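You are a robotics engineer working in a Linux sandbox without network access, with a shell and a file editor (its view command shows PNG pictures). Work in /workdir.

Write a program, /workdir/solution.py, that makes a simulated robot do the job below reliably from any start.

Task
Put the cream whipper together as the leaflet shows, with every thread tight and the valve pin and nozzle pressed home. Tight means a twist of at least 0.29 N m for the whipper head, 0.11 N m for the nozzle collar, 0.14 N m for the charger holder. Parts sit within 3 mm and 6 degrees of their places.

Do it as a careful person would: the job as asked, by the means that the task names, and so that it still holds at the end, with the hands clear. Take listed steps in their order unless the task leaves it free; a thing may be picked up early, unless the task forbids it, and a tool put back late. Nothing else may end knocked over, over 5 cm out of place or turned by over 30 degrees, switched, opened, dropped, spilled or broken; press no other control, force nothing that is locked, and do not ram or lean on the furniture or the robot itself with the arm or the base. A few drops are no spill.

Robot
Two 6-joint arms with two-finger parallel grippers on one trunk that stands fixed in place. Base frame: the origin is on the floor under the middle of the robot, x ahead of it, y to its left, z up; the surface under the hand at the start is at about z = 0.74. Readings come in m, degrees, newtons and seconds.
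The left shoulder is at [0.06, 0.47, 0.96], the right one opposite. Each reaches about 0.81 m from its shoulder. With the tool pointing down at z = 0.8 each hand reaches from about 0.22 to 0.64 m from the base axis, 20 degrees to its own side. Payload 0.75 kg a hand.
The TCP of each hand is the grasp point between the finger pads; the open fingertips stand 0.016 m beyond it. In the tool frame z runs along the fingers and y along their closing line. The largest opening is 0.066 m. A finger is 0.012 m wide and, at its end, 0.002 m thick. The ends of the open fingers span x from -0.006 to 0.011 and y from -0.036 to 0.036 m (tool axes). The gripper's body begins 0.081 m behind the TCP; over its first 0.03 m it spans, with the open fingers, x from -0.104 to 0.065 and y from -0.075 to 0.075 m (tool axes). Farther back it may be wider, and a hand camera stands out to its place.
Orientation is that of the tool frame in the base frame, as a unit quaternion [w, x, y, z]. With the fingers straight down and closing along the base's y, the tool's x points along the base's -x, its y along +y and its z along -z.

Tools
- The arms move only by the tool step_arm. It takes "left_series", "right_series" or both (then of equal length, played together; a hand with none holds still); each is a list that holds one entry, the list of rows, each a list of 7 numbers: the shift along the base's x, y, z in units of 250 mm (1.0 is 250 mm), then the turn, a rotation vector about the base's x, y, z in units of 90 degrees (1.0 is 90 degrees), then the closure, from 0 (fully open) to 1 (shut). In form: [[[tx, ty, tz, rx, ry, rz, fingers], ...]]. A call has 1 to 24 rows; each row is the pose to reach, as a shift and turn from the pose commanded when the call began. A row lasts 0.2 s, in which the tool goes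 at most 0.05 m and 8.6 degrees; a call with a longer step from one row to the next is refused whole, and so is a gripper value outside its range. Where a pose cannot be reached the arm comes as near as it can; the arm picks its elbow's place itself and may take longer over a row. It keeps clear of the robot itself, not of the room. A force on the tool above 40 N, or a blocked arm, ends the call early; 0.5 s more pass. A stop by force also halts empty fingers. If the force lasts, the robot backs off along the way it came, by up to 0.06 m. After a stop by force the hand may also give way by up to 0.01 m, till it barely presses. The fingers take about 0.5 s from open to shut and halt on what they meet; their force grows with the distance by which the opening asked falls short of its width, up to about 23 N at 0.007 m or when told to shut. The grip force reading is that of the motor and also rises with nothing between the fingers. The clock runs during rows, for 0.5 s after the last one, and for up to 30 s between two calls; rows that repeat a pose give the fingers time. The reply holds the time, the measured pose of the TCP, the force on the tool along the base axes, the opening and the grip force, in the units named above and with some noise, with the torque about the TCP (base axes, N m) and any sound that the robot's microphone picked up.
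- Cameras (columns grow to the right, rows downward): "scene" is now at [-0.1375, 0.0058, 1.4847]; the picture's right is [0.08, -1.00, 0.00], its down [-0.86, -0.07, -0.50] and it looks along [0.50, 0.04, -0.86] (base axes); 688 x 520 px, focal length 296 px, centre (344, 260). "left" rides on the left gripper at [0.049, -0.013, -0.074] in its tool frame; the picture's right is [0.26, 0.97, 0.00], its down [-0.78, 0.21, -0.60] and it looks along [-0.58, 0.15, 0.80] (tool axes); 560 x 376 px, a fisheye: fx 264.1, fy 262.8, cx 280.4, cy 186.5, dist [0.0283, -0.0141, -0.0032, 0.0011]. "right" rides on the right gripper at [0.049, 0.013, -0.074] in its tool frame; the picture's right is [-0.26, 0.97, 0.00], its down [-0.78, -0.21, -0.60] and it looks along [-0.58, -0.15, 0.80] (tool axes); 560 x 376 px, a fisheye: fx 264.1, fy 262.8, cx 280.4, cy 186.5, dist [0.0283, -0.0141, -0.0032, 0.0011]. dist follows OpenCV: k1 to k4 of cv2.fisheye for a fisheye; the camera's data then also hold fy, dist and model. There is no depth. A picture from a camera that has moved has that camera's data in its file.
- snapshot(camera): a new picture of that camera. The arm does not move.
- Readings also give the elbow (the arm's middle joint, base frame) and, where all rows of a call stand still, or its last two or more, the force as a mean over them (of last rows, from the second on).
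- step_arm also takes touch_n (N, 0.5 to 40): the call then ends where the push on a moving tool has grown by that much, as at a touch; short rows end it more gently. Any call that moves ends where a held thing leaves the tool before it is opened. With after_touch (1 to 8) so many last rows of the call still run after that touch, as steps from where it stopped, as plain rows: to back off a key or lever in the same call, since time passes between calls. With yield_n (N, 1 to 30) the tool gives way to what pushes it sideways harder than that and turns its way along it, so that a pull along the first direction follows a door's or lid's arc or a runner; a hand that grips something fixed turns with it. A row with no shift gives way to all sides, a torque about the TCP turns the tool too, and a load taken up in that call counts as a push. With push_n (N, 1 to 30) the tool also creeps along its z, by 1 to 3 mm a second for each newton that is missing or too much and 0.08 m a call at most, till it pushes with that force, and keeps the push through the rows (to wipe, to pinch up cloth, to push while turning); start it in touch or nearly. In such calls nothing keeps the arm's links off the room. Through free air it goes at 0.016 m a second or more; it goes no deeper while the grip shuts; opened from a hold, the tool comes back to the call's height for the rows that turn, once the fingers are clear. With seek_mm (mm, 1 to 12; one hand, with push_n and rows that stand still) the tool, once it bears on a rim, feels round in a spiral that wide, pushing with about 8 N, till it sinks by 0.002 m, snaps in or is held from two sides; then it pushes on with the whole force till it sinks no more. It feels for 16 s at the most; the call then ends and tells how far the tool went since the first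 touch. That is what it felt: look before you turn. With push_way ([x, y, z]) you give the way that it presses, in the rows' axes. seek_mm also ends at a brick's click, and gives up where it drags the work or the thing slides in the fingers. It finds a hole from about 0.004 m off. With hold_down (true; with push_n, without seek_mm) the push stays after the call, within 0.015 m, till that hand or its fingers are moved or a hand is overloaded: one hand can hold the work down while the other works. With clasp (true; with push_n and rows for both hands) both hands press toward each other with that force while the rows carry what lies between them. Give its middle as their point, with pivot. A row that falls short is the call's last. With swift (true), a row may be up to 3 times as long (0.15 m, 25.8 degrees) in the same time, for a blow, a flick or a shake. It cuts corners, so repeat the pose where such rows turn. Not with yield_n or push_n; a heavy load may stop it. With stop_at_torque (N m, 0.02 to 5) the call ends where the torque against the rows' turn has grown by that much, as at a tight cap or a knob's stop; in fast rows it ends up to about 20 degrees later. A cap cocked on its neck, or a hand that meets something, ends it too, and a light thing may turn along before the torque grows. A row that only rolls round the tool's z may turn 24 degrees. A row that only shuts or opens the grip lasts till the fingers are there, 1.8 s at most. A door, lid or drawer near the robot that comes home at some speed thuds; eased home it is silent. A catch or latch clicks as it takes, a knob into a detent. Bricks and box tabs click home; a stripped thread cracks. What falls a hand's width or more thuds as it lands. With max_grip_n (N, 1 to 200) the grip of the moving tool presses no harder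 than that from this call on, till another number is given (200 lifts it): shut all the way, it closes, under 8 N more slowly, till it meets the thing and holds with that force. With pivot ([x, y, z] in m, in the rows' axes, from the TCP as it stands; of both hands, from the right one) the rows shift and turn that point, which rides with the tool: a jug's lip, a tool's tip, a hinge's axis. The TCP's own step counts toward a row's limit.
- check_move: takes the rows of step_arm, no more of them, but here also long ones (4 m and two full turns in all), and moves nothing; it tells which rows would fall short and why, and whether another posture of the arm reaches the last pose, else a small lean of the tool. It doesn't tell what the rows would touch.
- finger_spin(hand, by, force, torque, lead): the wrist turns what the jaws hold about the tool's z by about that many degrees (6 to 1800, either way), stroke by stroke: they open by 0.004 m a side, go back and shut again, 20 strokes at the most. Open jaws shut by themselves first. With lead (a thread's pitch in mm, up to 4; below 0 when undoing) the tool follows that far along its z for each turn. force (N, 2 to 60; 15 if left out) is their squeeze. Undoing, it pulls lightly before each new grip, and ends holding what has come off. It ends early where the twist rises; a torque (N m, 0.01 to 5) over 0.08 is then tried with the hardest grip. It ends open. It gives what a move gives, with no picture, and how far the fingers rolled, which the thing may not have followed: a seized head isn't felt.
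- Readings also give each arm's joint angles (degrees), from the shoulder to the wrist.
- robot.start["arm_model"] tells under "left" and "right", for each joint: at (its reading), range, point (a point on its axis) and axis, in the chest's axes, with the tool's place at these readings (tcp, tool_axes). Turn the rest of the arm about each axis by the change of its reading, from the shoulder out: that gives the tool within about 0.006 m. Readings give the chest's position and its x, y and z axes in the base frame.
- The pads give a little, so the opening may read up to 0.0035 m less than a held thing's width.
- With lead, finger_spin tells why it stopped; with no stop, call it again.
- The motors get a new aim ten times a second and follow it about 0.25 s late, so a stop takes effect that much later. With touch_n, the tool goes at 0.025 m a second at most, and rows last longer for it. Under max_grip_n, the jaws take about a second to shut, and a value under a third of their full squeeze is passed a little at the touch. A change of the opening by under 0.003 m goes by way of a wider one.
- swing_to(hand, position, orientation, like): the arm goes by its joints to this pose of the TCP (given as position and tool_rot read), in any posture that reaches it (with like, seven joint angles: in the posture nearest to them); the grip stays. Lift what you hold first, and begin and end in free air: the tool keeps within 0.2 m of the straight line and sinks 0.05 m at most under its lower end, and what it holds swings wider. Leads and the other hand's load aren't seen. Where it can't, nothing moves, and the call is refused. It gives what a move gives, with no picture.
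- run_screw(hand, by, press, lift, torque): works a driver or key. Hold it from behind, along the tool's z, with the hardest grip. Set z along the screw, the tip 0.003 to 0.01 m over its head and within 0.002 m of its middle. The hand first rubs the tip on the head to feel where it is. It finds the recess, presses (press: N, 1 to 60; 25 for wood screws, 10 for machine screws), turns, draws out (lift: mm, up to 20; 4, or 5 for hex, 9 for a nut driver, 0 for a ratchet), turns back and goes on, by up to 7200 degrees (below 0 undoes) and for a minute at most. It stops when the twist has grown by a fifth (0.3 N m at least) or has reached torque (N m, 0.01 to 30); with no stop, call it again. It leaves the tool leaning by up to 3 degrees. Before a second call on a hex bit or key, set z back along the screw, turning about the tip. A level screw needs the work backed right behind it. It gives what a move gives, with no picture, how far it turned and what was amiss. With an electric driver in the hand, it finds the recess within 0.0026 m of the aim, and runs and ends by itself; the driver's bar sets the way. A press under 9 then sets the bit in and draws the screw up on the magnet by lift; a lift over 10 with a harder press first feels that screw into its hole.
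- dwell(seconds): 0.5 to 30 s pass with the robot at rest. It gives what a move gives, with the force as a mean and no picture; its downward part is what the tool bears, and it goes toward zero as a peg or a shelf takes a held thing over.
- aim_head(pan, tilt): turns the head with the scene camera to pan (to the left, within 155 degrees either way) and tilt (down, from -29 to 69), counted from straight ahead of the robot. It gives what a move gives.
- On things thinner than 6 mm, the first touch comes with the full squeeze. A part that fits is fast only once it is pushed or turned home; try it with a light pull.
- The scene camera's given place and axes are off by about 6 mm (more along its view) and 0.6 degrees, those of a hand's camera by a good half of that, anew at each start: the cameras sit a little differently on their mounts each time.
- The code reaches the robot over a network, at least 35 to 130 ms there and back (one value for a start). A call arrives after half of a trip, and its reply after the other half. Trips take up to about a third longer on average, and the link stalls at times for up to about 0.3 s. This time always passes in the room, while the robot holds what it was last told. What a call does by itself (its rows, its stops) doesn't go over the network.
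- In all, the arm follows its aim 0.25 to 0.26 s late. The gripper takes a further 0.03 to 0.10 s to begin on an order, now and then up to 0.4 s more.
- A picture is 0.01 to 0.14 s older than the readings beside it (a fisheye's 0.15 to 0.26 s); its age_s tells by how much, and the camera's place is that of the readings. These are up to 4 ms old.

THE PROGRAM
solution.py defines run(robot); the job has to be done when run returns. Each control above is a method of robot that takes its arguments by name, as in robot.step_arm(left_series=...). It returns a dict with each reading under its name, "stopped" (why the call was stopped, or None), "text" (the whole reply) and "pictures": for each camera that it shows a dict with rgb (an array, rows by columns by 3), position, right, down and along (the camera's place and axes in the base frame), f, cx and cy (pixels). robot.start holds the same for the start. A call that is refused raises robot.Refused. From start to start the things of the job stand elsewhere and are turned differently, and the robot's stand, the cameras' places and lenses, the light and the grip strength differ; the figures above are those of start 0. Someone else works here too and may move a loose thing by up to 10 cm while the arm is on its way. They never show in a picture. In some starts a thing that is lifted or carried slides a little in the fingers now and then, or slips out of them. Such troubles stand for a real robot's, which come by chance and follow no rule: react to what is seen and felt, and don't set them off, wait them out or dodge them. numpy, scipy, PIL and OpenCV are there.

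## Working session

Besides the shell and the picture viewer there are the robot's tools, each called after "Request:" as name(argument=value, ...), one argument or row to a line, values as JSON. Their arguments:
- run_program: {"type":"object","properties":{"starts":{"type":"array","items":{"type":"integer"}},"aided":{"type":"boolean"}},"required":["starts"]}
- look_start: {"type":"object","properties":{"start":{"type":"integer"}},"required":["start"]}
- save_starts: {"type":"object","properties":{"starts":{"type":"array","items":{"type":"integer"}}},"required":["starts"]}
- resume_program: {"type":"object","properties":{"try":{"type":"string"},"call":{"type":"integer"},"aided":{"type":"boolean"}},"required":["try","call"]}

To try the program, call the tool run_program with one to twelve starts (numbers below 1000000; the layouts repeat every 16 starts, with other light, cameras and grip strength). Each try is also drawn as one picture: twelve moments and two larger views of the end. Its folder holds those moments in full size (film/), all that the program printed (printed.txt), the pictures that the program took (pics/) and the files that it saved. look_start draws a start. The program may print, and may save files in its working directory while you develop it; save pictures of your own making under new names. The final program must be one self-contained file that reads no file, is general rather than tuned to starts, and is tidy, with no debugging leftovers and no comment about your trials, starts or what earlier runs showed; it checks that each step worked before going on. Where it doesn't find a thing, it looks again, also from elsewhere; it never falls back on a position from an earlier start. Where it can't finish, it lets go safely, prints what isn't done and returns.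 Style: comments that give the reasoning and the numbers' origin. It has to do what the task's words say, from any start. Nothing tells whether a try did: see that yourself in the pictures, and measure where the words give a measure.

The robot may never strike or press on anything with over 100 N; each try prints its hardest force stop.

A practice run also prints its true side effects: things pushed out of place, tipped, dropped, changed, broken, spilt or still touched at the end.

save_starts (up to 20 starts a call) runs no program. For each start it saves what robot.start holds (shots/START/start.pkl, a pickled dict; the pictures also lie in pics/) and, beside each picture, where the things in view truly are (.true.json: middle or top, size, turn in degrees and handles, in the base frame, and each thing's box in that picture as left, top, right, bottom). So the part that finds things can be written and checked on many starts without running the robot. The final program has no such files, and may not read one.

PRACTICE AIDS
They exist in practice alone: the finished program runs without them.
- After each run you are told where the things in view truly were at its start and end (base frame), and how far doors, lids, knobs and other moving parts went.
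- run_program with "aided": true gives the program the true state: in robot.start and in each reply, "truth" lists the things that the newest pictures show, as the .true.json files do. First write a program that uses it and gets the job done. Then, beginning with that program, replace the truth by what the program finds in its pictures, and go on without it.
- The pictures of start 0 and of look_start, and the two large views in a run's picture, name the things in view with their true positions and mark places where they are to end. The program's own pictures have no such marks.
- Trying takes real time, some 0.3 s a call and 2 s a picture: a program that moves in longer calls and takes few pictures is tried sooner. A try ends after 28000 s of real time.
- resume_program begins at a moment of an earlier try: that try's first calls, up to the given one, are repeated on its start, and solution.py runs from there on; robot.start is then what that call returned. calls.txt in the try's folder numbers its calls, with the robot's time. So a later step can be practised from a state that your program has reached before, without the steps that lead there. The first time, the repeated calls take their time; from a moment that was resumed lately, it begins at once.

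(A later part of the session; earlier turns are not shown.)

```bash
cd /workdir/dev; cat src/40_drive.py; cat pr.py; cat /tmp/p114.py; cat dbg.py; for s in 106 111 108 110 112 114; do echo == $s; cat ../runs/032_start$s/printed.txt; done
```

```text
# ---------------------------------------------------------------------------------------------
# Driving the joints.
# ---------------------------------------------------------------------------------------------

# A joint comes to rest short of its aim: gravity pulls it down by SAG for each N m, and friction
# holds it within a band of SLACK + LOADED for each N m (degrees, measured with steps to and
# fro). At the fingers that makes up to 15 mm, so every row's aim leads by as much.
SAG = np.array([0.16, 0.18, 0.15, 0.35, 0.35, 0.35]) * DEG
SLACK = np.array([0.16, 0.15, 0.1, 0.1, 0.1, 0.06]) * DEG
LOADED = np.array([0, 0.1, 0.07, 0, 0, 0]) * DEG
OPEN = 0.066
PACE = 0.034  # m a row in free air


class Drive:
    """Moves one arm along paths of joint angles, as the motors read them."""

    def __init__(self, link, hand):
        self.link, self.hand = link, hand
        start = link.robot.start
        self.chain = Chain(start["arm_model"][hand], np.array(start["chest position"]))
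        self.closure, self.friction = 0.0, np.ones(6)
        self.doubt = np.tile(np.diag([0, 0.3 ** 2]), (6, 1, 1))  # of each joint's aim and friction
        self.read(start)
        self.rebase()

    def read(self, reply):
        w, x, y, z = reply[self.hand + "_tool_rot"]
        T = pose(reply[self.hand + "_position"], Rotation.from_quat([x, y, z, w]).as_matrix())
        self.q = self.chain.blend(np.delete(reply[self.hand + "_joint angles"], 2) * DEG, T)
        self.width = reply[self.hand + "_gripper_width"]
        self.force = np.array(reply[self.hand + "_ft_force"])
        self.twist = -T[:3, 2] @ reply[self.hand + "_moment"]  # against a clockwise turn

    def band(self, q):
        """The middle and half width of the aims at which the joints rest at q."""
        torque = self.chain.weight(q)
        return q - SAG * torque, self.friction * (SLACK + LOADED * abs(torque))

    def rebase(self):
        """Rows count from the robot's own aim, which it doesn't tell; this guesses it afresh."""
        self.aim = self.band(self.q)[0]
        self.doubt[:, 0], self.doubt[:, :, 0] = 0, 0
        self.doubt[:, 0, 0] = (0.7 * DEG) ** 2

    def learn(self, over, way, travel):
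        """What a move leaves over tells of each joint's aim and friction; 0.12 degree is chance."""
        self.doubt[:, 0, 0] += (0.04 * DEG) ** 2 + (0.006 * travel) ** 2
        self.doubt[:, 1, 1] += 0.02 ** 2
        slope = np.c_[abs(way), -way * self.band(self.q)[1] / self.friction]
        shared = np.einsum("jab,jb->ja", self.doubt, slope)
        gain = shared / ((slope * shared).sum(1, keepdims=True) + (0.12 * DEG) ** 2)
        self.aim = self.aim + gain[:, 0] * over
        self.friction = np.clip(self.friction + gain[:, 1] * over, 0.3, 2.5)
        self.doubt -= gain[:, :, None] * shared[:, None]

    def play(self, aims, **options):
        """Sends these joint aims as rows. Returns why the robot stopped early, or None."""
        now = self.chain.forward(self.aim)
        twists = [twist_between(now, self.chain.forward(aim)) for aim in aims]
        rows = [np.r_[t[3:] / 0.25, t[:3] / (90 * DEG), self.closure].tolist() for t in twists]
        reply = self.link.call("step_arm", **{self.hand + "_series": [rows]}, **options)
        warnings = [words for words in ("out of reach", "leant on") if words in reply["text"]]
        stop = reply["stopped"] or ", ".join(warnings) or None
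        self.aim = aims[-1]
        if stop:
            self.rebase()
        return stop

    def follow(self, path, pace=PACE, free=True, **options):
        """Runs along a dense joint path at `pace` m a row. Returns why it stopped, or None."""
        path = np.array(path)
        poses = [self.chain.forward(q) for q in path]
        steps = np.array([twist_between(a, b) for a, b in zip(poses, poses[1:])])
        # A row may go 50 mm and 8.6 degrees; the rest is kept for the change of lead.
        cost = np.maximum(np.linalg.norm(steps[:, 3:], axis=1) / pace,
                          np.linalg.norm(steps[:, :3], axis=1) / (6 * DEG)) + 1e-9
        cost = np.r_[0, np.cumsum(cost)]
        marks = np.linspace(0, cost[-1], int(np.ceil(cost[-1])) + 1)
        knots = np.array([np.interp(marks, cost, path[:, j]) for j in range(6)]).T
        aims, resting, way = [], knots[0], np.zeros(6)
        for q in knots[1:]:
            # Joints that have under 0.03 degree to go are left where friction holds them.
            going = abs(q - resting) > 0.03 * DEG
            way, resting = np.where(going, np.sign(q - resting), way), np.where(going, q, resting)
            middle, half = self.band(resting)
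            aim = middle + way * half
            last = aims[-1] if aims else self.aim
            step = twist_between(self.chain.forward(last), self.chain.forward(aim))
            if np.linalg.norm(step[3:]) > 0.047 or np.linalg.norm(step[:3]) > 8 * DEG:
                aims.append((last + aim) / 2)
            aims.append(aim)
        aims += aims[-1:] * 2  # time to come to rest before a picture
        for k in range(0, len(aims), 24):
            stop = self.play(aims[k:k + 24], **options)
            if stop:
                return stop
        if free:
            self.learn(self.q - resting, way, abs(path[-1] - path[0]).max())
        return None

    def swing(self, q):
        """Goes there by the joints: rows cannot pass through a straight wrist."""
        T = self.chain.forward(self.band(q)[0])
        self.link.call("swing_to", hand=self.hand, position=T[:3, 3].tolist(),
                       orientation=np.roll(Rotation.from_matrix(T[:3, :3]).as_quat(), 1).tolist(),
                       like=np.insert(q / DEG, 2, 0).tolist())
        self.rebase()

    def bear(self, push, times=1):
        """Presses straight down with this force.

        A lower aim alone would not do: the elbow gives way, and about half as much again would
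        push sideways and tip the bottle. So each joint gets the aim that its torque needs, up to
        so many `times`, since what is pressed on gives a little.
        """
        for again in range(times):
            if again and abs(self.force[2] - push) < 1.5:
                break
            torques = self.chain.jacobian(self.q)[3:].T @ (self.force - push * UP)
            aim = self.aim + SAG * torques
            stop = self.play([*np.linspace(self.aim, aim, 4)[1:], aim, aim])
            if stop:
                raise Trouble(f"the {self.hand} arm was stopped: {stop}")

    def roll(self, angle, pace, **options):
        """Turns the fingers alone, clockwise as seen from behind them, by `pace` a row."""
        aim = self.aim + np.r_[np.zeros(5), self.chain.sign * angle]
        rows = int(np.ceil(abs(angle) / pace))
        return self.play(np.linspace(self.aim, aim, 1 + rows)[1:], **options)

    def grip(self, opening, **options):
        self.closure = float(np.clip(1 - opening / OPEN, 0, 1))
        return self.play([self.aim] * 3, **options)


class Link:
    """The one door to the robot: every reply updates both arms' readings."""

    def __init__(self, robot):
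        self.robot, self.heard = robot, ""
        self.drives = {hand: Drive(self, hand) for hand in HANDS}

    def call(self, tool, **arguments):
        try:
            reply = getattr(self.robot, tool)(**arguments)
        except self.robot.Refused as why:
            raise Trouble(f"{tool} was refused: {why}") from why
        self.heard += str(reply.get("heard") or "")
        if "left_position" in reply:
            for drive in self.drives.values():
                drive.read(reply)
        return reply
# offline replay from the pictures of an unaided run (needs shots/START/start.pkl)
exec(open('/workdir/dev/dbg.py').read())
import json,os,copy
class Run:
    def __init__(s,run):
        s.dir='/workdir/runs/%s/pics/'%run; s.J=Job(types.SimpleNamespace(start=pickle.load(open('/workdir/shots/%s/start.pkl'%run.split('start')[1],'rb')))); s.W=s.J.world
        s.files={int(f.split('_')[0]):f[:-4] for f in os.listdir(s.dir) if f.endswith('.png') and not f.startswith('000')}; s.ns=sorted(s.files)
    def pic(s,n,width=.0655):
        f=s.files[n]; c=f.split('_')[1]; d=json.load(open(s.dir+f+'.json')); d['rgb']=cv2.imread(s.dir+f+'.png')[...,::-1].copy(); p=Picture(c,d); p.rgb=d['rgb']; p.n=n
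        if c!='scene':
            dr=s.J.link.drives[c]; dr.q=dr.chain.solve(p.pose@inverse(s.W.base[c+' camera'])); dr.width=width; dr.closure=0 if width>.064 else 1
        s.W.prepare(p); return p
    def views(s,n,count=14):
        W,J=s.W,s.J; scene=s.pic(n)
        if J.front is None:
            F=Finder(W,[scene]); W.put('tray','table',F.tray(),spread(0,2,5,0)); W.fit(scene,'tray'); W.stand('leaflet',F.leaflet(),8); J.front=F.front()
        W.loosen('tray',spread(0,1,3,0)); taken=[]; i=s.ns.index(n)
        for m in s.ns[i+1:i+1+count]:
            p=s.pic(m); W.fit(p,'tray'); taken.append((p,inverse(W.pose('tray'))@p.pose))
        W.aim(scene)
        for p,f in taken: p.pose=W.pose('tray')@f
        s.pics=[scene]+[p for p,_ in taken]; return s.pics
    def survey(s,n):
        s.J.views=lambda:s.views(n)
        try: s.J.survey()
        except Trouble as e: print('TROUBLE',e)
    def show(s,*names):
        W=s.W; print(' | '.join('%s %s ax%s'%(n[:3],(carry(W.pose(n),SHAPES[n].middle)*1000).round().astype(int),W.pose(n)[:3,2].round(1)) for n in names if n in W.parent),flush=True)
    def seat(s,*names):
        for n in names: s.W.put(n,SEATS[n].base,pose([SEATS[n].aside,0,SEATS[n].home]),spread(.3,3,.3,2))
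    def examine(s,n,name):
        h=s.J.left if 'left' in s.files[n] else s.J.right; s.p=s.pic(n); h.snapshot=lambda:s.p; SC.clear()
        try: r=h.examine(name)
        except Trouble as e: r='TROUBLE'
        print('examine',n,r,np.sort([v for k,v in SC if k==name])[::-1][:4],end=' '); s.show(name)
SC=[]; _fit=World.fit
def _f(s,p,n): r=_fit(s,p,n); SC.append((n,r)); return r
World.fit=_f
_search=Finder.search
def _s(s,n,a,t): r=_search(s,n,a,t); VERB and print('   search',n,len(t),round(float(r[0]),2)); return r
Finder.search=_s; VERB=True
exec(open('/workdir/dev/pr.py').read())
R=Run('032_start114'); VERB=False; R.survey(5); R.show(*PARTS); R.seat('gasket'); VERB=True
R.survey(150); R.show('bottle','sieve','head','holder'); R.seat('sieve'); R.W.missed['head']+=1
R.survey(273); R.show('bottle','head','holder'); pickle.dump((R.W.x,R.W.cov,R.W.base,R.W.parent,R.W.last,R.J.front),open('/tmp/s273.pkl','wb'))
R.examine(308,'head'); ims=[draw(R.W,R.p,['head','holder'],1.1)]
R.survey(318); R.show('bottle','head','holder')
for n in (352,354,356):
    R.examine(n,'head'); ims.append(draw(R.W,R.p,['head','holder'],1.1))
save('a.png',grid([i[::-1,::-1] for i in ims],2))
# offline: Job with the state of a run just before snapshot call n (1-based count as in notes)
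exec(open('/workdir/dev/sv.py').read().replace("exec(open('/workdir/dev/rp.py').read())","exec(open('/workdir/dev/rp.py').read().replace('[1-4]*','[1-7]*'))"))
def at(run,n,D=None):
    D=D or load('/workdir/runs/'+run); J=Job(types.SimpleNamespace(start=D['start'])); L=D['log']
    k=n-1
    while L[k]['world'] is None: k-=1
    e=L[k]; restore(J.world,e['world'])
    for h,d in J.link.drives.items():
        for f in L[:k+1][::-1]:
            if 'left_position' in f['r']: d.read(f['r']); break
        d.closure=e['closure'][h]; d.aim=e['aim'][h]
    S=D['extra'].get('surveys'); J.front=S[0]['front'] if S else None
    c=e['a']['camera']; p=Picture(c,e['r']['pictures'][c]); p.rgb=e['r']['pictures'][c]['rgb']; J.world.prepare(p)
    return D,J,J.world,p
def calls(D,a,b,h='right'):
    for k in range(a-1,b):
        e=D['log'][k]; r=e['r']
        if e['tool']=='snapshot': print(k+1,'snap',e['a']['camera']); continue
        s=e['a'].get(h+'_series')
        print(k+1,e['tool'][:5],len(s[0]) if s else '-',(np.array(r[h+'_position'])*1000).round(1),(e['q'][h]/DEG).round(2),'a-q',((e['aim'][h]-e['q'][h])/DEG).round(2),'F',r[h+'_ft_force'],'w',r[h+'_gripper_width'],r.get('stopped') or '')
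== 106
head: the head is not in the grip
The cream whipper is assembled.
== 111
head: the head is not in the grip
The cream whipper is assembled.
== 108
sieve: the sieve is not where it was
The cream whipper is assembled.
== 110
collar: the collar is not where it was
The cream whipper is assembled.
== 112
pin: the pin is not where it was
The cream whipper is assembled.
== 114
sieve: the sieve is not where it was
head: the right arm was stopped: stopped in row 10 (right hand): the held thing left the tool; the commanded pose is now the measured one
head: the head is not where it was
head: the head is not where it was
head: the right hand cannot get at the head
head: the head is not where it was
head: the head is not where it was
head: the right hand cannot get at the head
holder: neither hand can move the holder
holder: neither hand can move the holder
holder: neither hand can move the holder
holder: neither hand can move the holder
holder: neither hand can move the holder
holder: neither hand can move the holder
holder: neither hand can move the holder
holder: neither hand can move the holder
Not done: holder
```

```bash
cd /workdir; ls runs/032_start106 runs/032_start106/film; head -5 runs/032_start106/calls.txt; for s in 106 111; do echo == $s; ls runs/032_start$s/pics | grep scene.png; done; cat dev/build.sh; cat dev/e0.py | head -80; cat dev/src/25_picture.py
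```

```text
runs/032_start106:
calls.txt
film
film.png
pics
printed.txt
solution.py

runs/032_start106/film:
00_0s.png
01_43s.png
02_86s.png
03_148s.png
04_231s.png
05_317s.png
06_504s.png
07_668s.png
08_821s.png
09_1016s.png
10_1190s.png
11_1459s.png
1 2.8 s step_arm
2 6.2 s step_arm
3 7.2 s aim_head
4 7.3 s snapshot
5 11.7 s step_arm
== 106
000_scene.png
005_scene.png
232_scene.png
== 111
000_scene.png
005_scene.png
296_scene.png
#!/bin/sh
# usage: build.sh [probe.py]  (no argument: the final file)
cd /workdir/dev
if [ -n "$1" ]; then cat src/*.py hook.py "$1" > ../solution.py; else cat src/*.py > ../solution.py; fi
python3 -c "compile(open('/workdir/solution.py').read(),'s','exec')"



# ---------------------------------------------------------------------------------------------
# Pictures.
# ---------------------------------------------------------------------------------------------

VIVID = ("red", "brass")  # nothing else in the room has these colours


class Picture:
    """One picture with its lens, its colours sorted into classes and its edges."""

    BINS = 12  # edge directions are told apart in steps of 15 degrees

    def __init__(self, camera, data):
        self.camera = camera
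        self.focal = np.array([data["f"], data.get("fy", data["f"])])
        self.centre = np.array([data["cx"], data["cy"]])
        self.fisheye = data["dist"] if data.get("model") == "fisheye" else None
        left, _, right = np.linalg.svd(np.array([data[k] for k in ("right", "down", "along")]).T)
        self.pose = pose(data["position"], left @ right)
        rgb = np.asarray(data["rgb"], np.float32)
        self.size = np.array(rgb.shape[1::-1])
        # The lens blurs in linear light, so only there does an edge keep its place.
        self.light = cv2.GaussianBlur((rgb / 255) ** 2.2, (0, 0), 0.5)
        soft = cv2.GaussianBlur(rgb, (0, 0), 0.8)
        self.colours = self.sort_colours(soft)
        # A coloured part's edges lie within 3 pixels of its colour; steel takes on any.
        self.tints = {name: cv2.dilate(np.uint8(mask), np.ones((7, 7))) > 0
                      for name, mask in [*self.colours.items(), (None, soft[..., 0] >= 0)]}
        # Edges must stand out of the grain, which the median slope of the picture measures.
        dx, dy = cv2.Sobel(soft, cv2.CV_32F, 1, 0), cv2.Sobel(soft, cv2.CV_32F, 0, 1)
        self.grain = np.median(np.hypot(dx, dy).max(2)[soft.mean(2) > 40])
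        self.edges = self.edge_distances(soft, 6 + 1.5 * self.grain)
        self.clear = np.ones(rgb.shape[:2], np.uint8)  # 0 where the robot is in the way
        if self.fisheye is not None:
            v, u = np.indices(rgb.shape[:2])
            self.clear[np.hypot(u - self.centre[0], v - self.centre[1]) > 1.06 * self.focal[0]] = 0

    @staticmethod
    def sort_colours(soft):
        """Red, brass, blue and black pixels. Most of the room is grey, which sets the white.

        Brass that mirrors the blue tray looks green.
        """
        level = np.log(soft + 8)
        grey = level.mean(2)
        red, blue = (level[..., k] - level[..., 1] for k in (0, 2))
        lit = (grey > np.log(60)) & (grey < np.log(230))
        red, blue = red - np.median(red[lit]), blue - np.median(blue[lit])
        around = cv2.morphologyEx(grey, cv2.MORPH_CLOSE, np.ones((61, 61)))
        return {"red": (red > 0.3) & (red > -2 * blue),
                "brass": np.where(red > 0, (blue < -0.2) & (red < -2 * blue),
                                  (blue < 0) & (red < -0.2)),
                "blue": (blue > 0.2) & (red < -0.15),
                "black": (grey < around - 0.45) & (grey < np.log(85)) & (blue < 0.3) & (red < 0.2)}

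    def edge_distances(self, soft, least):
        """For each direction, the distance to the nearest edge that runs so, in quarter pixels."""
        dx, dy = cv2.Sobel(soft, cv2.CV_32F, 1, 0), cv2.Sobel(soft, cv2.CV_32F, 0, 1)
        edge = cv2.Canny(dx.astype(np.int16), dy.astype(np.int16), least, 1.8 * least,
                         L2gradient=True) > 0
        dx, dy = np.atleast_3d(dx, dy)
        twice = np.arctan2((2 * dx * dy).sum(2), (dx * dx - dy * dy).sum(2))
        layers = (np.uint8(~edge | (np.cos(twice - 2 * np.pi * k / self.BINS) < np.cos(40 * DEG)))
                  for k in range(self.BINS))
        distances = (cv2.distanceTransform(layer, cv2.DIST_L2, 5) for layer in layers)
        return np.array([np.uint8(4 * distance.clip(0, 63) + 0.5) for distance in distances])

    def pixels(self, points):
        X = (points - self.pose[:3, 3]) @ self.pose[:3, :3]
        if self.fisheye is None:
            return X[..., :2] / np.maximum(X[..., 2:], MM) * self.focal + self.centre
        r = np.hypot(X[..., :1], X[..., 1:2]) + 1e-12
        angle = np.minimum(np.arctan2(r, X[..., 2:]), 1.7)
        bent = angle * np.polyval([*self.fisheye[::-1], 1], angle * angle)
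        return X[..., :2] * (bent / r) * self.focal + self.centre

    def slopes(self, points):
        """The points' pixels, and how these change as the points shift."""
        uv = self.pixels(points + np.eye(4, 3)[:, None] * 1e-6)
        return uv[3], np.moveaxis(uv[:3] - uv[3], 0, -1) / 1e-6

    def normals(self, points, tangents):
        t = unit(self.pixels(points + 0.1 * MM * tangents) - self.pixels(points))
        return np.stack([t[..., 1], -t[..., 0]], -1)

    def at(self, layer, uv, *index):
        """A layer's values at these pixels; off the picture, those of its border."""
        u, v = np.moveaxis(np.clip(uv + 0.5, 0, self.size - 1).astype(int), -1, 0)
        return layer[(*index, v, u)]

    def shows(self, uv, clear):
        return ((uv > 3) & (uv < self.size - 4)).all(-1) & (self.at(clear, uv) > 0)

    def direction(self, normals):
        turn = np.arctan2(normals[..., 1], normals[..., 0]) / np.pi
        return np.round(turn * self.BINS).astype(int) % self.BINS

    def gaps(self, edges, uv, normals):
        return self.at(edges, uv, self.direction(normals)) / 4

    def cover(self, clear, points, margin):
        """Blanks what the convex lump round these points covers, and `margin` pixels more."""
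        # The outline is convex on a flat film; a fisheye then bends its sides.
        eye = self.pose[:3, 3]
        toward = turn_onto(UP, unit(points.mean(0) - eye))
        X = (points - eye) @ toward
        X = X / np.maximum(X[:, 2:], MM)
        rim = X[ConvexHull(X[:, :2]).vertices]
        rim = np.linspace(unit(rim), unit(np.roll(rim, -1, 0)), 8, axis=1).reshape(-1, 3)
        if toward[:, 2] @ self.pose[:3, 2] > 0:
            rim = np.clip(self.pixels(eye + rim @ toward.T), -3000, 3000).round().astype(np.int32)
            cv2.fillPoly(clear, [rim], 0)
            cv2.polylines(clear, [rim], True, 0, 2 * margin)

    def snap(self, layer, uv, normals, reach):
        """How far along each normal the likeliest edge lies, and whether there is one."""
        steps = np.arange(-reach - 1, reach + 1.1, 0.5)
        line = np.float32(uv[:, None] + steps[:, None] * normals[:, None])
        light = np.atleast_3d(cv2.remap(layer, line, None, cv2.INTER_CUBIC,
                                        borderMode=cv2.BORDER_REPLICATE))
        slope = np.linalg.norm(light[:, 2:] - light[:, :-2], axis=2)
        level = 255 * np.maximum(light, 0) ** (1 / 2.2)
        contrast = abs(level[:, 3:-1] - level[:, 1:-3]).max(2)
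        before, here, after, steps = slope[:, :-2], slope[:, 1:-1], slope[:, 2:], steps[2:-2]
        peak = (here > before) & (here >= after) & (contrast > 0.8 + self.grain / 5)
        worth = peak * np.sqrt(contrast) * np.exp(-(steps / reach) ** 2)
        best = np.arange(len(uv)), worth.argmax(1)
        bend = np.minimum(before - 2 * here + after, -1e-9)[best]
        return steps[best[1]] + 0.25 * (before - after)[best] / bend, worth[best] > 0
```

```bash
cd /workdir; sed -n 200,232p runs/032_start106/calls.txt | tr '\n' ';'; echo; sed -n 262,296p runs/032_start111/calls.txt | tr '\n' ';'; echo; cat dev/mont.py; cat dev/rp.py | head -70
```

```text
200 302.7 s step_arm;201 302.7 s snapshot;202 306.7 s step_arm;203 306.7 s snapshot;204 312.0 s step_arm;205 312.1 s snapshot;206 314.6 s step_arm;207 314.6 s snapshot;208 316.9 s step_arm;209 317.0 s snapshot;210 319.1 s step_arm;211 319.1 s snapshot;212 322.3 s step_arm;213 326.5 s step_arm;214 326.5 s snapshot;215 329.0 s step_arm;216 329.1 s snapshot;217 334.2 s step_arm;218 334.2 s snapshot;219 337.2 s step_arm;220 337.3 s snapshot;221 339.0 s step_arm;222 339.0 s snapshot;223 341.1 s step_arm;224 341.1 s snapshot;225 343.8 s step_arm;226 343.9 s snapshot;227 345.9 s step_arm;228 346.0 s snapshot;229 348.5 s step_arm;230 355.4 s step_arm;231 355.5 s snapshot;232 360.9 s step_arm;
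262 416.0 s snapshot;263 421.4 s step_arm;264 421.5 s snapshot;265 424.2 s step_arm;266 424.3 s snapshot;267 426.9 s step_arm;268 427.1 s snapshot;269 429.3 s step_arm;270 429.4 s snapshot;271 432.6 s step_arm;272 436.5 s step_arm;273 436.6 s snapshot;274 439.3 s step_arm;275 439.4 s snapshot;276 445.1 s step_arm;277 446.7 s step_arm;278 446.8 s snapshot;279 451.1 s step_arm;280 451.2 s snapshot;281 452.9 s step_arm;282 453.0 s snapshot;283 455.0 s step_arm;284 455.1 s snapshot;285 458.1 s step_arm;286 458.2 s snapshot;287 460.4 s step_arm;288 460.5 s snapshot;289 462.9 s step_arm;290 470.2 s step_arm;291 470.4 s snapshot;292 473.9 s step_arm;293 475.4 s step_arm;294 476.6 s step_arm;295 476.7 s snapshot;296 478.1 s step_arm;
import sys,cv2,numpy as np
# usage: mont.py out cols scale rot files...
out,cols,sc,rot=sys.argv[1],int(sys.argv[2]),float(sys.argv[3]),int(sys.argv[4])
ims=[]
for f in sys.argv[5:]:
    im=cv2.imread(f)
    if rot and im.shape[0]==376: im=cv2.rotate(im,cv2.ROTATE_180)
    im=cv2.resize(im,(int(560*sc),int(376*sc)),interpolation=cv2.INTER_CUBIC)
    cv2.putText(im,f.split('/')[-1],(4,14),0,0.5,(0,255,255),1)
    ims.append(im)
while len(ims)%cols: ims.append(np.zeros_like(ims[0]))
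cv2.imwrite(out,np.vstack([np.hstack(ims[i:i+cols]) for i in range(0,len(ims),cols)]))
# offline replay helpers
import pickle,glob,types,time,sys
for f in sorted(glob.glob('/workdir/dev/src/[1-4]*.py')): exec(compile(open(f).read(),f,'exec'))
np.set_printoptions(precision=2,suppress=True,linewidth=200)
NAMES=dict(bottle='whipper bottle',gasket='neck gasket',sieve='neck sieve',head='whipper head',pin='valve pin',collar='nozzle collar',nozzle='piping nozzle',holder='charger holder',tray='cream whipper parts tray',leaflet='cream whipper leaflet')
def load(path):
    D=pickle.load(open(path+'/log.pkl','rb'))
    if isinstance(D,list):
        st=pickle.load(open('/workdir/shots/%d/start.pkl'%(int(path.split('start')[-1])%16),'rb'))
        D=dict(start=st,log=[dict(tool='snapshot' if e['name']=='snap' else e['name'],a=dict(camera=e.get('cam')),r=e['r'],tag=e.get('tag')) for e in D])
    import os
    if os.path.exists(path+'/pics.bin'):
        f=open(path+'/pics.bin','rb')
        while f.peek(1):
            k,pics,st=pickle.load(f); D['log'][k]['r']['pictures']=pics; D['log'][k]['world']=st
    T={}
    for r in [D['start']]+[e['r'] for e in D['log']]:
        for t in r.get('truth',[]) or []: T.setdefault(t['name'],t)
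    D['truth']={k:T[n] for k,n in NAMES.items() if n in T}
    return D
def tpose(k,t):
    R=rot_z(t['yaw']*DEG); c=np.array([*t['centre'][:2],t['foot_top_z'][0]-TABLE_Z])
    if k=='head': c=c-R@[0,.003,0]
    if k=='leaflet': c[2]=0
    return pose(c,R)
def replay(D):
    L=Link(types.SimpleNamespace(start=D['start'])); W=World(L)
    def gen():
        for e in D['log']:
            if 'left_position' in e['r']:
                for d in L.drives.values(): d.read(e['r']); d.closure=0 if d.width>.064 else 1
            if e['tool']=='snapshot':
                c=e['a']['camera']; p=Picture(c,e['r']['pictures'][c]); p.rgb=e['r']['pictures'][c]['rgb']; p.e=e; yield p
    return W,gen()
def draw(W,p,names=None,sc=1.5,box=None):
    im=(255*(p.rgb/255.)**.7).astype(np.uint8); im[p.clear==0]=im[p.clear==0]*[.7,.5,.7]+[40,0,40]
    x0,y0,x1,y1=box or (0,0,*p.size); im=cv2.resize(im[y0:y1,x0:x1],None,fx=sc,fy=sc,interpolation=cv2.INTER_CUBIC)
    W.aim(p)
    for n in names if names is not None else W.things():
        P,_=W.outline(p,n)
        for uv in p.pixels(carry(W.pose(n),P)):
            if abs(uv).max()<2000: cv2.circle(im,tuple(np.round(((uv-[x0,y0]+.5)*sc-.5)*4).astype(int)),4,(0,255,0),-1,cv2.LINE_AA,2)
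    return im
def save(n,im): cv2.imwrite('/workdir/pics/'+n,np.ascontiguousarray(im[...,::-1]))
def grid(ims,cols):
    ims=list(ims); H=max(i.shape[0] for i in ims); Wd=max(i.shape[1] for i in ims)
    ims=[np.pad(i,((0,H-i.shape[0]),(0,Wd-i.shape[1]),(0,0))) for i in ims]
    while len(ims)%cols: ims.append(np.zeros_like(ims[0]))
    return np.vstack([np.hstack(ims[i:i+cols]) for i in range(0,len(ims),cols)])
def mk(d):
    p=Picture.__new__(Picture); p.__dict__.update(d); return p
def virt(p,C,half,n=300,pts=None,gam=1.):
    z=C-p.pose[:3,3]; Dd=np.linalg.norm(z); z=z/Dd; x=unit(np.cross(z,UP)); y=np.cross(z,x); g=np.linspace(-half,half,n)
    uv=np.float32(p.pixels(C+g[None,:,None]*x+g[:,None,None]*y)); im=cv2.remap(p.rgb,uv,None,cv2.INTER_CUBIC)
    im=(255*(im/255.)**gam).astype(np.uint8)
    if pts is not None:
        Q=pts-p.pose[:3,3]; Q=p.pose[:3,3]+Q*(Dd/(Q@z))[:,None]-C
        for a,b in zip(Q@x,Q@y): cv2.circle(im,(int((a/half+1)*(n-1)/2*4),int((b/half+1)*(n-1)/2*4)),4,(0,255,0),-1,cv2.LINE_AA,2)
    return im
```

```bash
cd /workdir; export OMP_NUM_THREADS=1 OPENBLAS_NUM_THREADS=1; for s in 106 111; do ls runs/032_start$s/pics/*.png | awk -F/ '{print $4}' | sort -n | grep -B9 -A1 -E "(232|296)_scene" | tr '\n' ' '; echo; grep -n aim_head runs/032_start$s/calls.txt; done; cd runs/032_start106/pics; python3 /workdir/dev/mont.py /workdir/pics/a.png 3 1 1 $(ls *.png | sort -n | grep -B5 232_scene); cd ../../032_start111/pics;  python3 /workdir/dev/mont.py /workdir/pics/b.png 3 1 1 $(ls *.png | sort -n | grep -B5 296_scene)
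```

```text
173_right.png 183_right.png 185_right.png 188_right.png 193_right.png 202_right.png 208_right.png 211_left.png 216_left.png 232_scene.png 234_left.png 
3:3 7.2 s aim_head
198:198 299.3 s aim_head
239_right.png 244_right.png 246_right.png 250_right.png 258_right.png 261_right.png 272_right.png 276_right.png 281_right.png 296_scene.png 298_left.png 
3:3 7.2 s aim_head
257:257 408.0 s aim_head
```

View /workdir/pics/a.png

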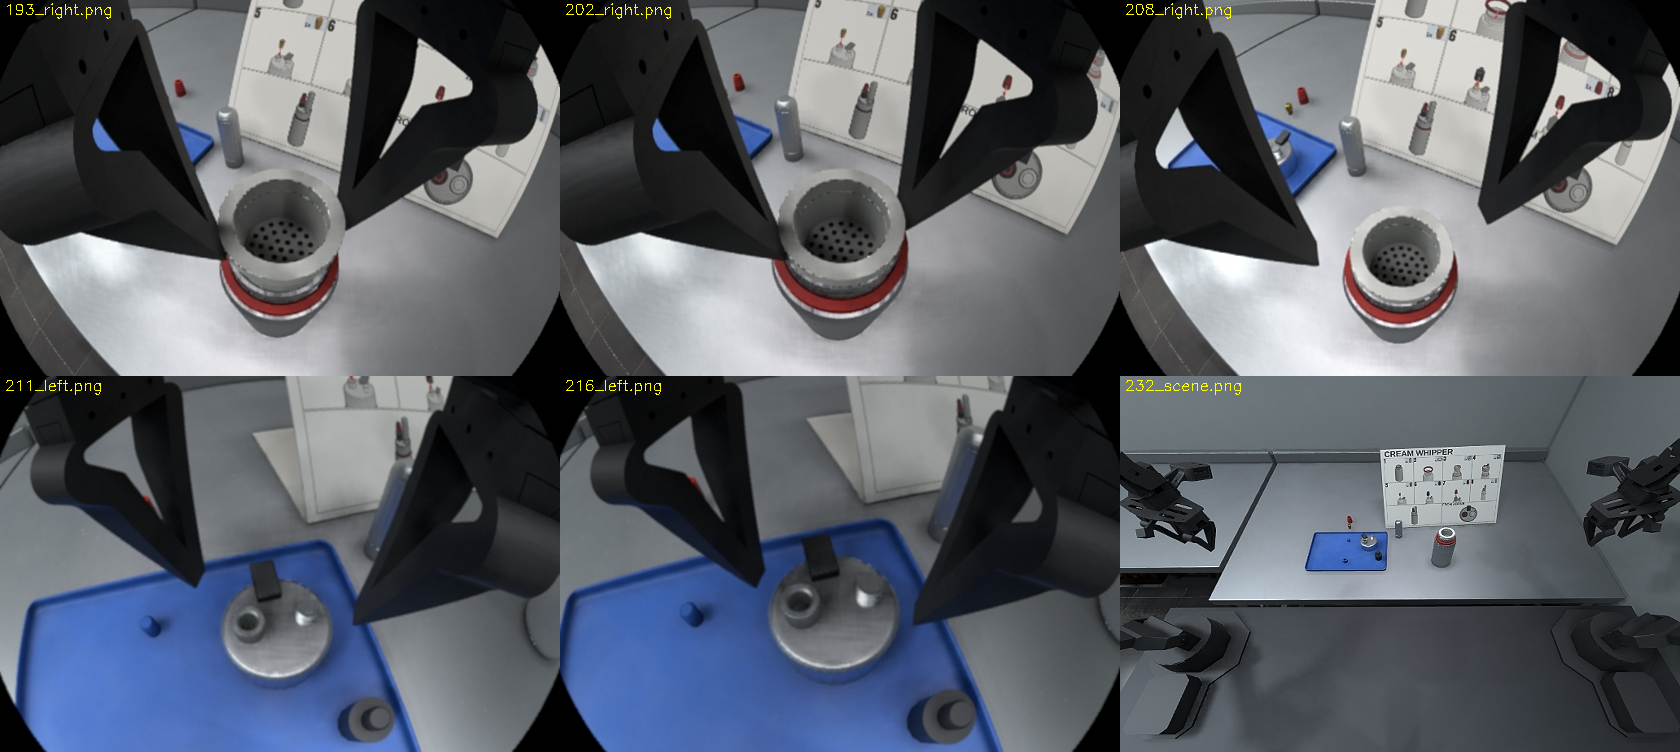

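View /workdir/pics/b.png

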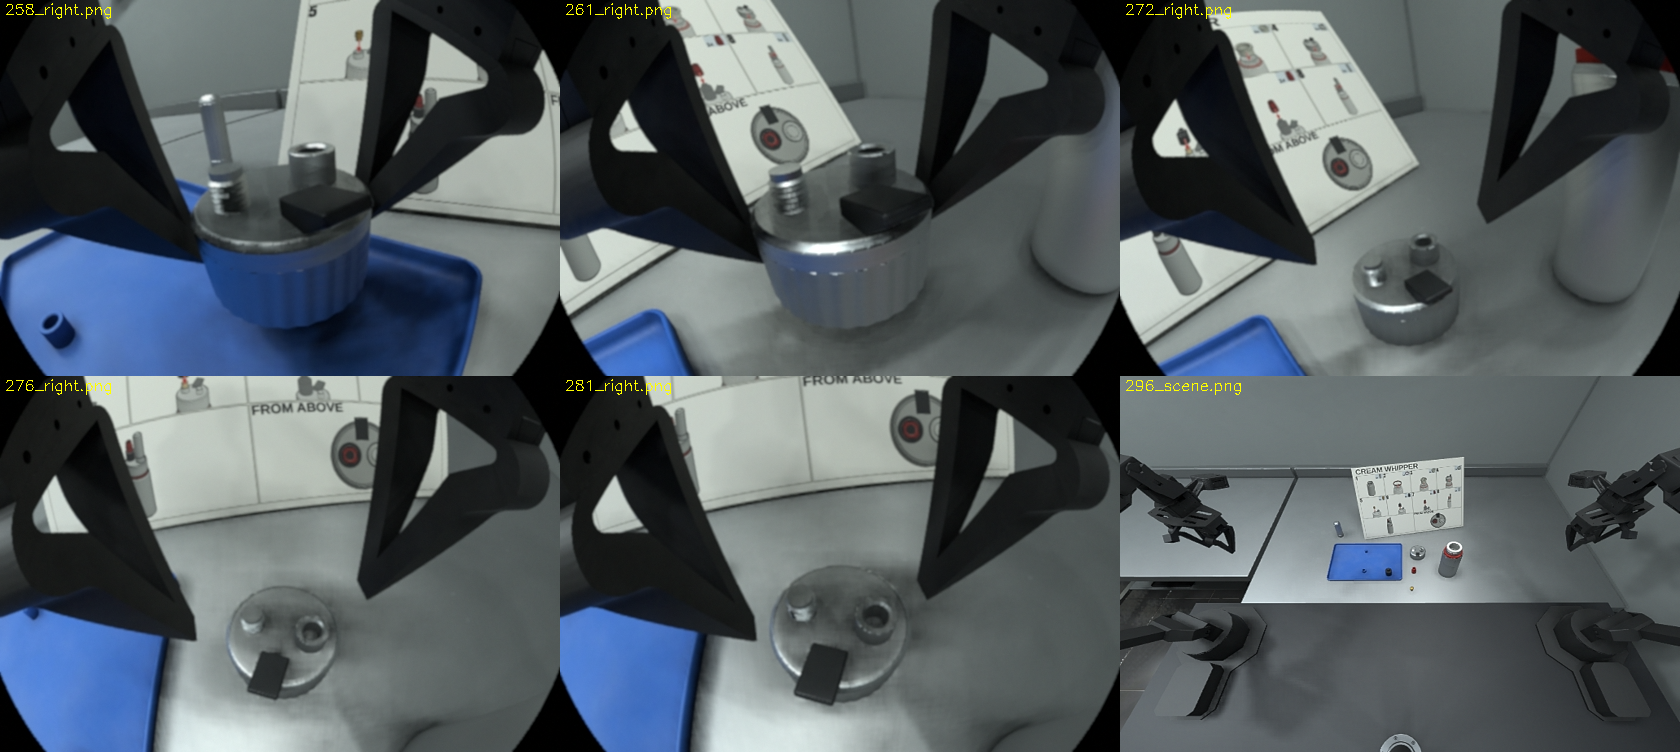

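```bash
cd /workdir; sed -n 176,199p runs/032_start106/calls.txt | tr '\n' ';'; echo; sed -n 234,258p runs/032_start111/calls.txt | tr '\n' ';'; echo; grep -l "not in the grip" runs/0{28,29,30,31}_*/printed.txt | while read f; do echo $f; grep -n "not in the grip" $f; done; cat dev/hook.py | head -120
```

```text
176 258.4 s step_arm;177 258.4 s snapshot;178 262.2 s step_arm;179 266.4 s step_arm;180 266.5 s snapshot;181 272.0 s step_arm;182 273.4 s step_arm;183 274.5 s step_arm;184 274.5 s snapshot;185 276.0 s step_arm;186 277.1 s step_arm;187 278.3 s step_arm;188 280.0 s step_arm;189 281.2 s step_arm;190 282.5 s step_arm;191 284.1 s step_arm;192 285.8 s step_arm;193 289.8 s step_arm;194 292.0 s step_arm;195 296.0 s step_arm;196 297.2 s step_arm;197 298.3 s step_arm;198 299.3 s aim_head;199 299.4 s snapshot;
234 360.9 s step_arm;235 362.1 s step_arm;236 362.2 s snapshot;237 370.5 s step_arm;238 374.8 s step_arm;239 374.9 s snapshot;240 380.2 s step_arm;241 381.6 s step_arm;242 382.9 s step_arm;243 384.1 s step_arm;244 384.2 s snapshot;245 385.6 s step_arm;246 386.8 s step_arm;247 388.1 s step_arm;248 389.9 s step_arm;249 391.3 s step_arm;250 393.3 s step_arm;251 394.5 s step_arm;252 395.7 s step_arm;253 397.0 s step_arm;254 401.2 s step_arm;255 402.8 s step_arm;256 406.9 s step_arm;257 408.0 s aim_head;258 408.1 s snapshot;
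runs/028_start48/printed.txt
1:head: the head is not in the grip
runs/028_start53/printed.txt
2:nozzle: the nozzle is not in the grip
3:nozzle: the nozzle is not in the grip
4:nozzle: the nozzle is not in the grip
5:nozzle: the nozzle is not in the grip
6:nozzle: the nozzle is not in the grip
runs/028_start55/printed.txt
2:pin: the pin is not in the grip
runs/029_start61/printed.txt
2:pin: the pin is not in the grip
runs/030_start80/printed.txt
2:holder: the holder is not in the grip
runs/030_start84/printed.txt
2:head: the head is not in the grip


# ---- practice hook (never in the final file)
import pickle, time as _time, traceback, functools, os
np.set_printoptions(precision=2,suppress=True,linewidth=200)
LOG=[]; WORLD=[]; LEARN=[]
NAMES=dict(bottle='whipper bottle',gasket='neck gasket',sieve='neck sieve',head='whipper head',pin='valve pin',collar='nozzle collar',nozzle='piping nozzle',holder='charger holder',tray='cream whipper parts tray',leaflet='cream whipper leaflet')
_call0=Link.call; _PICS=open('pics.bin','wb')
def _state():
    if not WORLD: return None
    W=WORLD[0]; return dict(x=W.x.copy(),cov=W.cov.astype(np.float32),base=dict(W.base),parent=dict(W.parent),last=dict(W.last))
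_T00=_time.time(); LIMIT=115*60
class Late(BaseException): pass
def _call(self,tool,**a):
    if _time.time()-_T00>LIMIT: raise Late()
    st=_state() if tool=='snapshot' else None
    r=_call0(self,tool,**a)
    if tool=='snapshot': pickle.dump((len(LOG),r['pictures'],st),_PICS); st=None
    LOG.append(dict(tool=tool,a=a,r={k:v for k,v in r.items() if k!='pictures'},q={h:d.q.copy() for h,d in self.drives.items()},closure={h:d.closure for h,d in self.drives.items()},aim={h:d.aim.copy() for h,d in self.drives.items()},world=st))
    if r.get('heard'): note('HEARD',r['heard'])
    if r.get('stopped') and 'torque grew' not in r['stopped']: note('STOP',r['stopped'][:120])
    return r
Link.call=_call
_init0=World.__init__
def _init(self,*a): _init0(self,*a); WORLD[:]=[self]
World.__init__=_init
EXTRA={}
def dump(robot): _PICS.flush(); pickle.dump(dict(start=robot.start,log=LOG,world=_state(),learn=LEARN,extra=EXTRA),open('log.pkl','wb'))
def tpose(k,t):
    R=rot_z(t['yaw']*DEG); c=np.array([*t['centre'][:2],t['foot_top_z'][0]-TABLE_Z])
    if k=='head': c=c-R@[0,.003,0]
    if k=='leaflet': c[2]=0
    return pose(c,R)
_NOTE=open('notes.txt','w')
def note(*a): print(len(LOG),'%ds %dm'%(_time.process_time(),(_time.time()-_T00)/60),*a,file=_NOTE,flush=True)
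_run0=run
def main(robot): _run0(robot)
def run(robot):
    try: main(robot)
    except Late: note('LATE'); print('LATE')
    except Exception as e: note(traceback.format_exc()); print('CRASH',repr(e)[:200])
    finally: dump(robot)
def tr(name):
    for e in LOG[::-1]:
        for t in e['r'].get('truth',[]) or []:
            if t['name']==NAMES[name]: return t
def tstr(n):
    t=tr(n); W=WORLD[0]; s=n
    if n in W.parent:
        P=W.pose(n); c=carry(P,SHAPES[n].middle); s+=' est%s t%d'%((c*1000).round().astype(int),np.arccos(np.clip(P[2,2],-1,1))/DEG)+(' y%d'%(yaw_of(P)/DEG) if n=='head' else '')
    if t: s+=' true%s t%d y%d'%((np.array(t['centre'])*1000).round().astype(int),t['tilt'],t['yaw'])
    return s
def wrap_(cls,fn,before=None,after=None):
    f=getattr(cls,fn)
    @functools.wraps(f)
    def g(self,*a,**k):
        if before: before(self,*a,**k)
        r=f(self,*a,**k)
        if after: after(self,r,*a,**k)
        return r
    setattr(cls,fn,g)
_T0=Trouble.__init__
def _T(self,*a):
    _T0(self,*a)
    if 'finds no view' not in a[0]: note('TROUBLE',a[0][:150],'@',' '.join(f.name for f in traceback.extract_stack()[-9:-1] if f.name not in('g','run','main','do','<module>')))
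Trouble.__init__=_T
SH={}
wrap_(World,'fit',after=lambda s,r,p,n:r and SH.__setitem__(n[:3],round(float(r),2)))
wrap_(Hand,'look',lambda s,*n,**k:SH.clear(),lambda s,r,*n,**k:note('  look',s.hand[0],' '.join('%s%s %.2f'%('*'*any(k==m[:3] for m in n),k,v) for k,v in SH.items())))
FS=[]
wrap_(World,'fit',after=lambda s,r,p,n:FS.append(r))
wrap_(World,'choose',lambda s,*a:FS.clear(),lambda s,r,p,n,*a:note('  choose',r,np.sort(FS)[::-1][:3],tstr(n)))
wrap_(Drive,'learn',lambda s,o,w,t:LEARN.append((len(LOG),s.hand,o.copy(),w.copy(),t,s.friction.copy())))
wrap_(Job,'mount',lambda s,n:note('=====',n),lambda s,r,n:note('DONE',n,'h %.1f'%(s.height(n)*1000),tstr(n),'|',tstr('bottle')))
wrap_(Job,'survey',lambda s:note('survey'),lambda s,r:[note('  ',tstr(n)) for n in s.world.things()])
def _ident(f,names,area,last):
    EXTRA.setdefault('surveys',[]).append(dict(n=len(LOG),poses=[p.pose.copy() for p in f.pictures],world=_state(),front=area[0][0]-.035,names=names))
wrap_(Finder,'identify',_ident)
wrap_(Finder,'search',after=lambda s,r,n,a,t:note('  search',n,len(t),round(float(r[0]),2)))
wrap_(Job,'relocate',lambda s,n,sp:note('relocate',n),lambda s,r,n,sp:note('relocated',r,tstr(n)))
wrap_(Hand,'take',lambda s,g,w:note('take',s.hand,g.name,(np.array(w)/DEG).round()),lambda s,r,g,w:r and note('  taken w %.1f miss %s'%(s.drive.width*1000,(carry(inverse(s.pose()),s.grip_pose(g,*w)[0][:3,3])*1000).round(1))))
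wrap_(Hand,'lift',after=lambda s,r:note('  lifted',(twist_between(np.eye(4),s.world.local(s.held.name))[3:]*1000).round(1),'axis',s.world.local(s.held.name)[:3,2]))
wrap_(Hand,'lower',after=lambda s,r,P:note('  lowered left %.1f'%(r*1000),'F',s.drive.force))
wrap_(Hand,'hold',lambda s:note('hold'),lambda s,r:note('  held w %.1f'%(s.drive.width*1000),(carry(inverse(s.pose()),s.world.pose('bottle')[:3,3]+WAIST.middle)*1000).round(1),tstr('bottle')))
wrap_(Job,'attach',lambda s,n:note('  attach',n,(carry(inverse(s.world.pose(SEATS[n].base)),s.world.pose(n)[:3,3])*1000).round(1),tstr(n)))
def _off(s,r,n,rim,lead):
    b=SEATS[n].base; d=carry(inverse(s.world.pose(b)),s.world.pose(n)[:3,3])-[SEATS[n].aside,0,rim]
    note('  passes',r,(s.world.pose(b)[:3,:3]@d*1000).round(1),'F',s.right.drive.force,'lead',lead*1000,tstr(n).split('true')[-1])
wrap_(Job,'passes',after=_off)
TW=[]
wrap_(Drive,'roll',after=lambda s,r,*a,**k:TW.append('%d:%.2f'%(s.q[5]/DEG,s.twist)))
wrap_(Job,'stroke',lambda s,*a:TW.clear(),lambda s,r,n,*a:note('  stroke',r,' '.join(TW),'F',s.right.drive.force,tstr(n).split('true')[-1]))
wrap_(Job,'tighten',lambda s,*a:TW.clear(),lambda s,r,n:note('  tighten',r,' '.join(TW)))
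wrap_(Hand,'rewind',after=lambda s,r,a:note('  rewound w %.1f h %.1f'%(s.drive.width*1000,(inverse(s.world.pose(s.world.parent[s.held.name]))@s.world.pose(s.held.name))[2,3]*1000),(carry(inverse(s.pose()),carry(s.world.pose(s.held.name),s.held.middle))*1000).round(1)))
wrap_(Job,'press',after=lambda s,r,n:note('  pressed',r,'F',s.right.drive.force))
```

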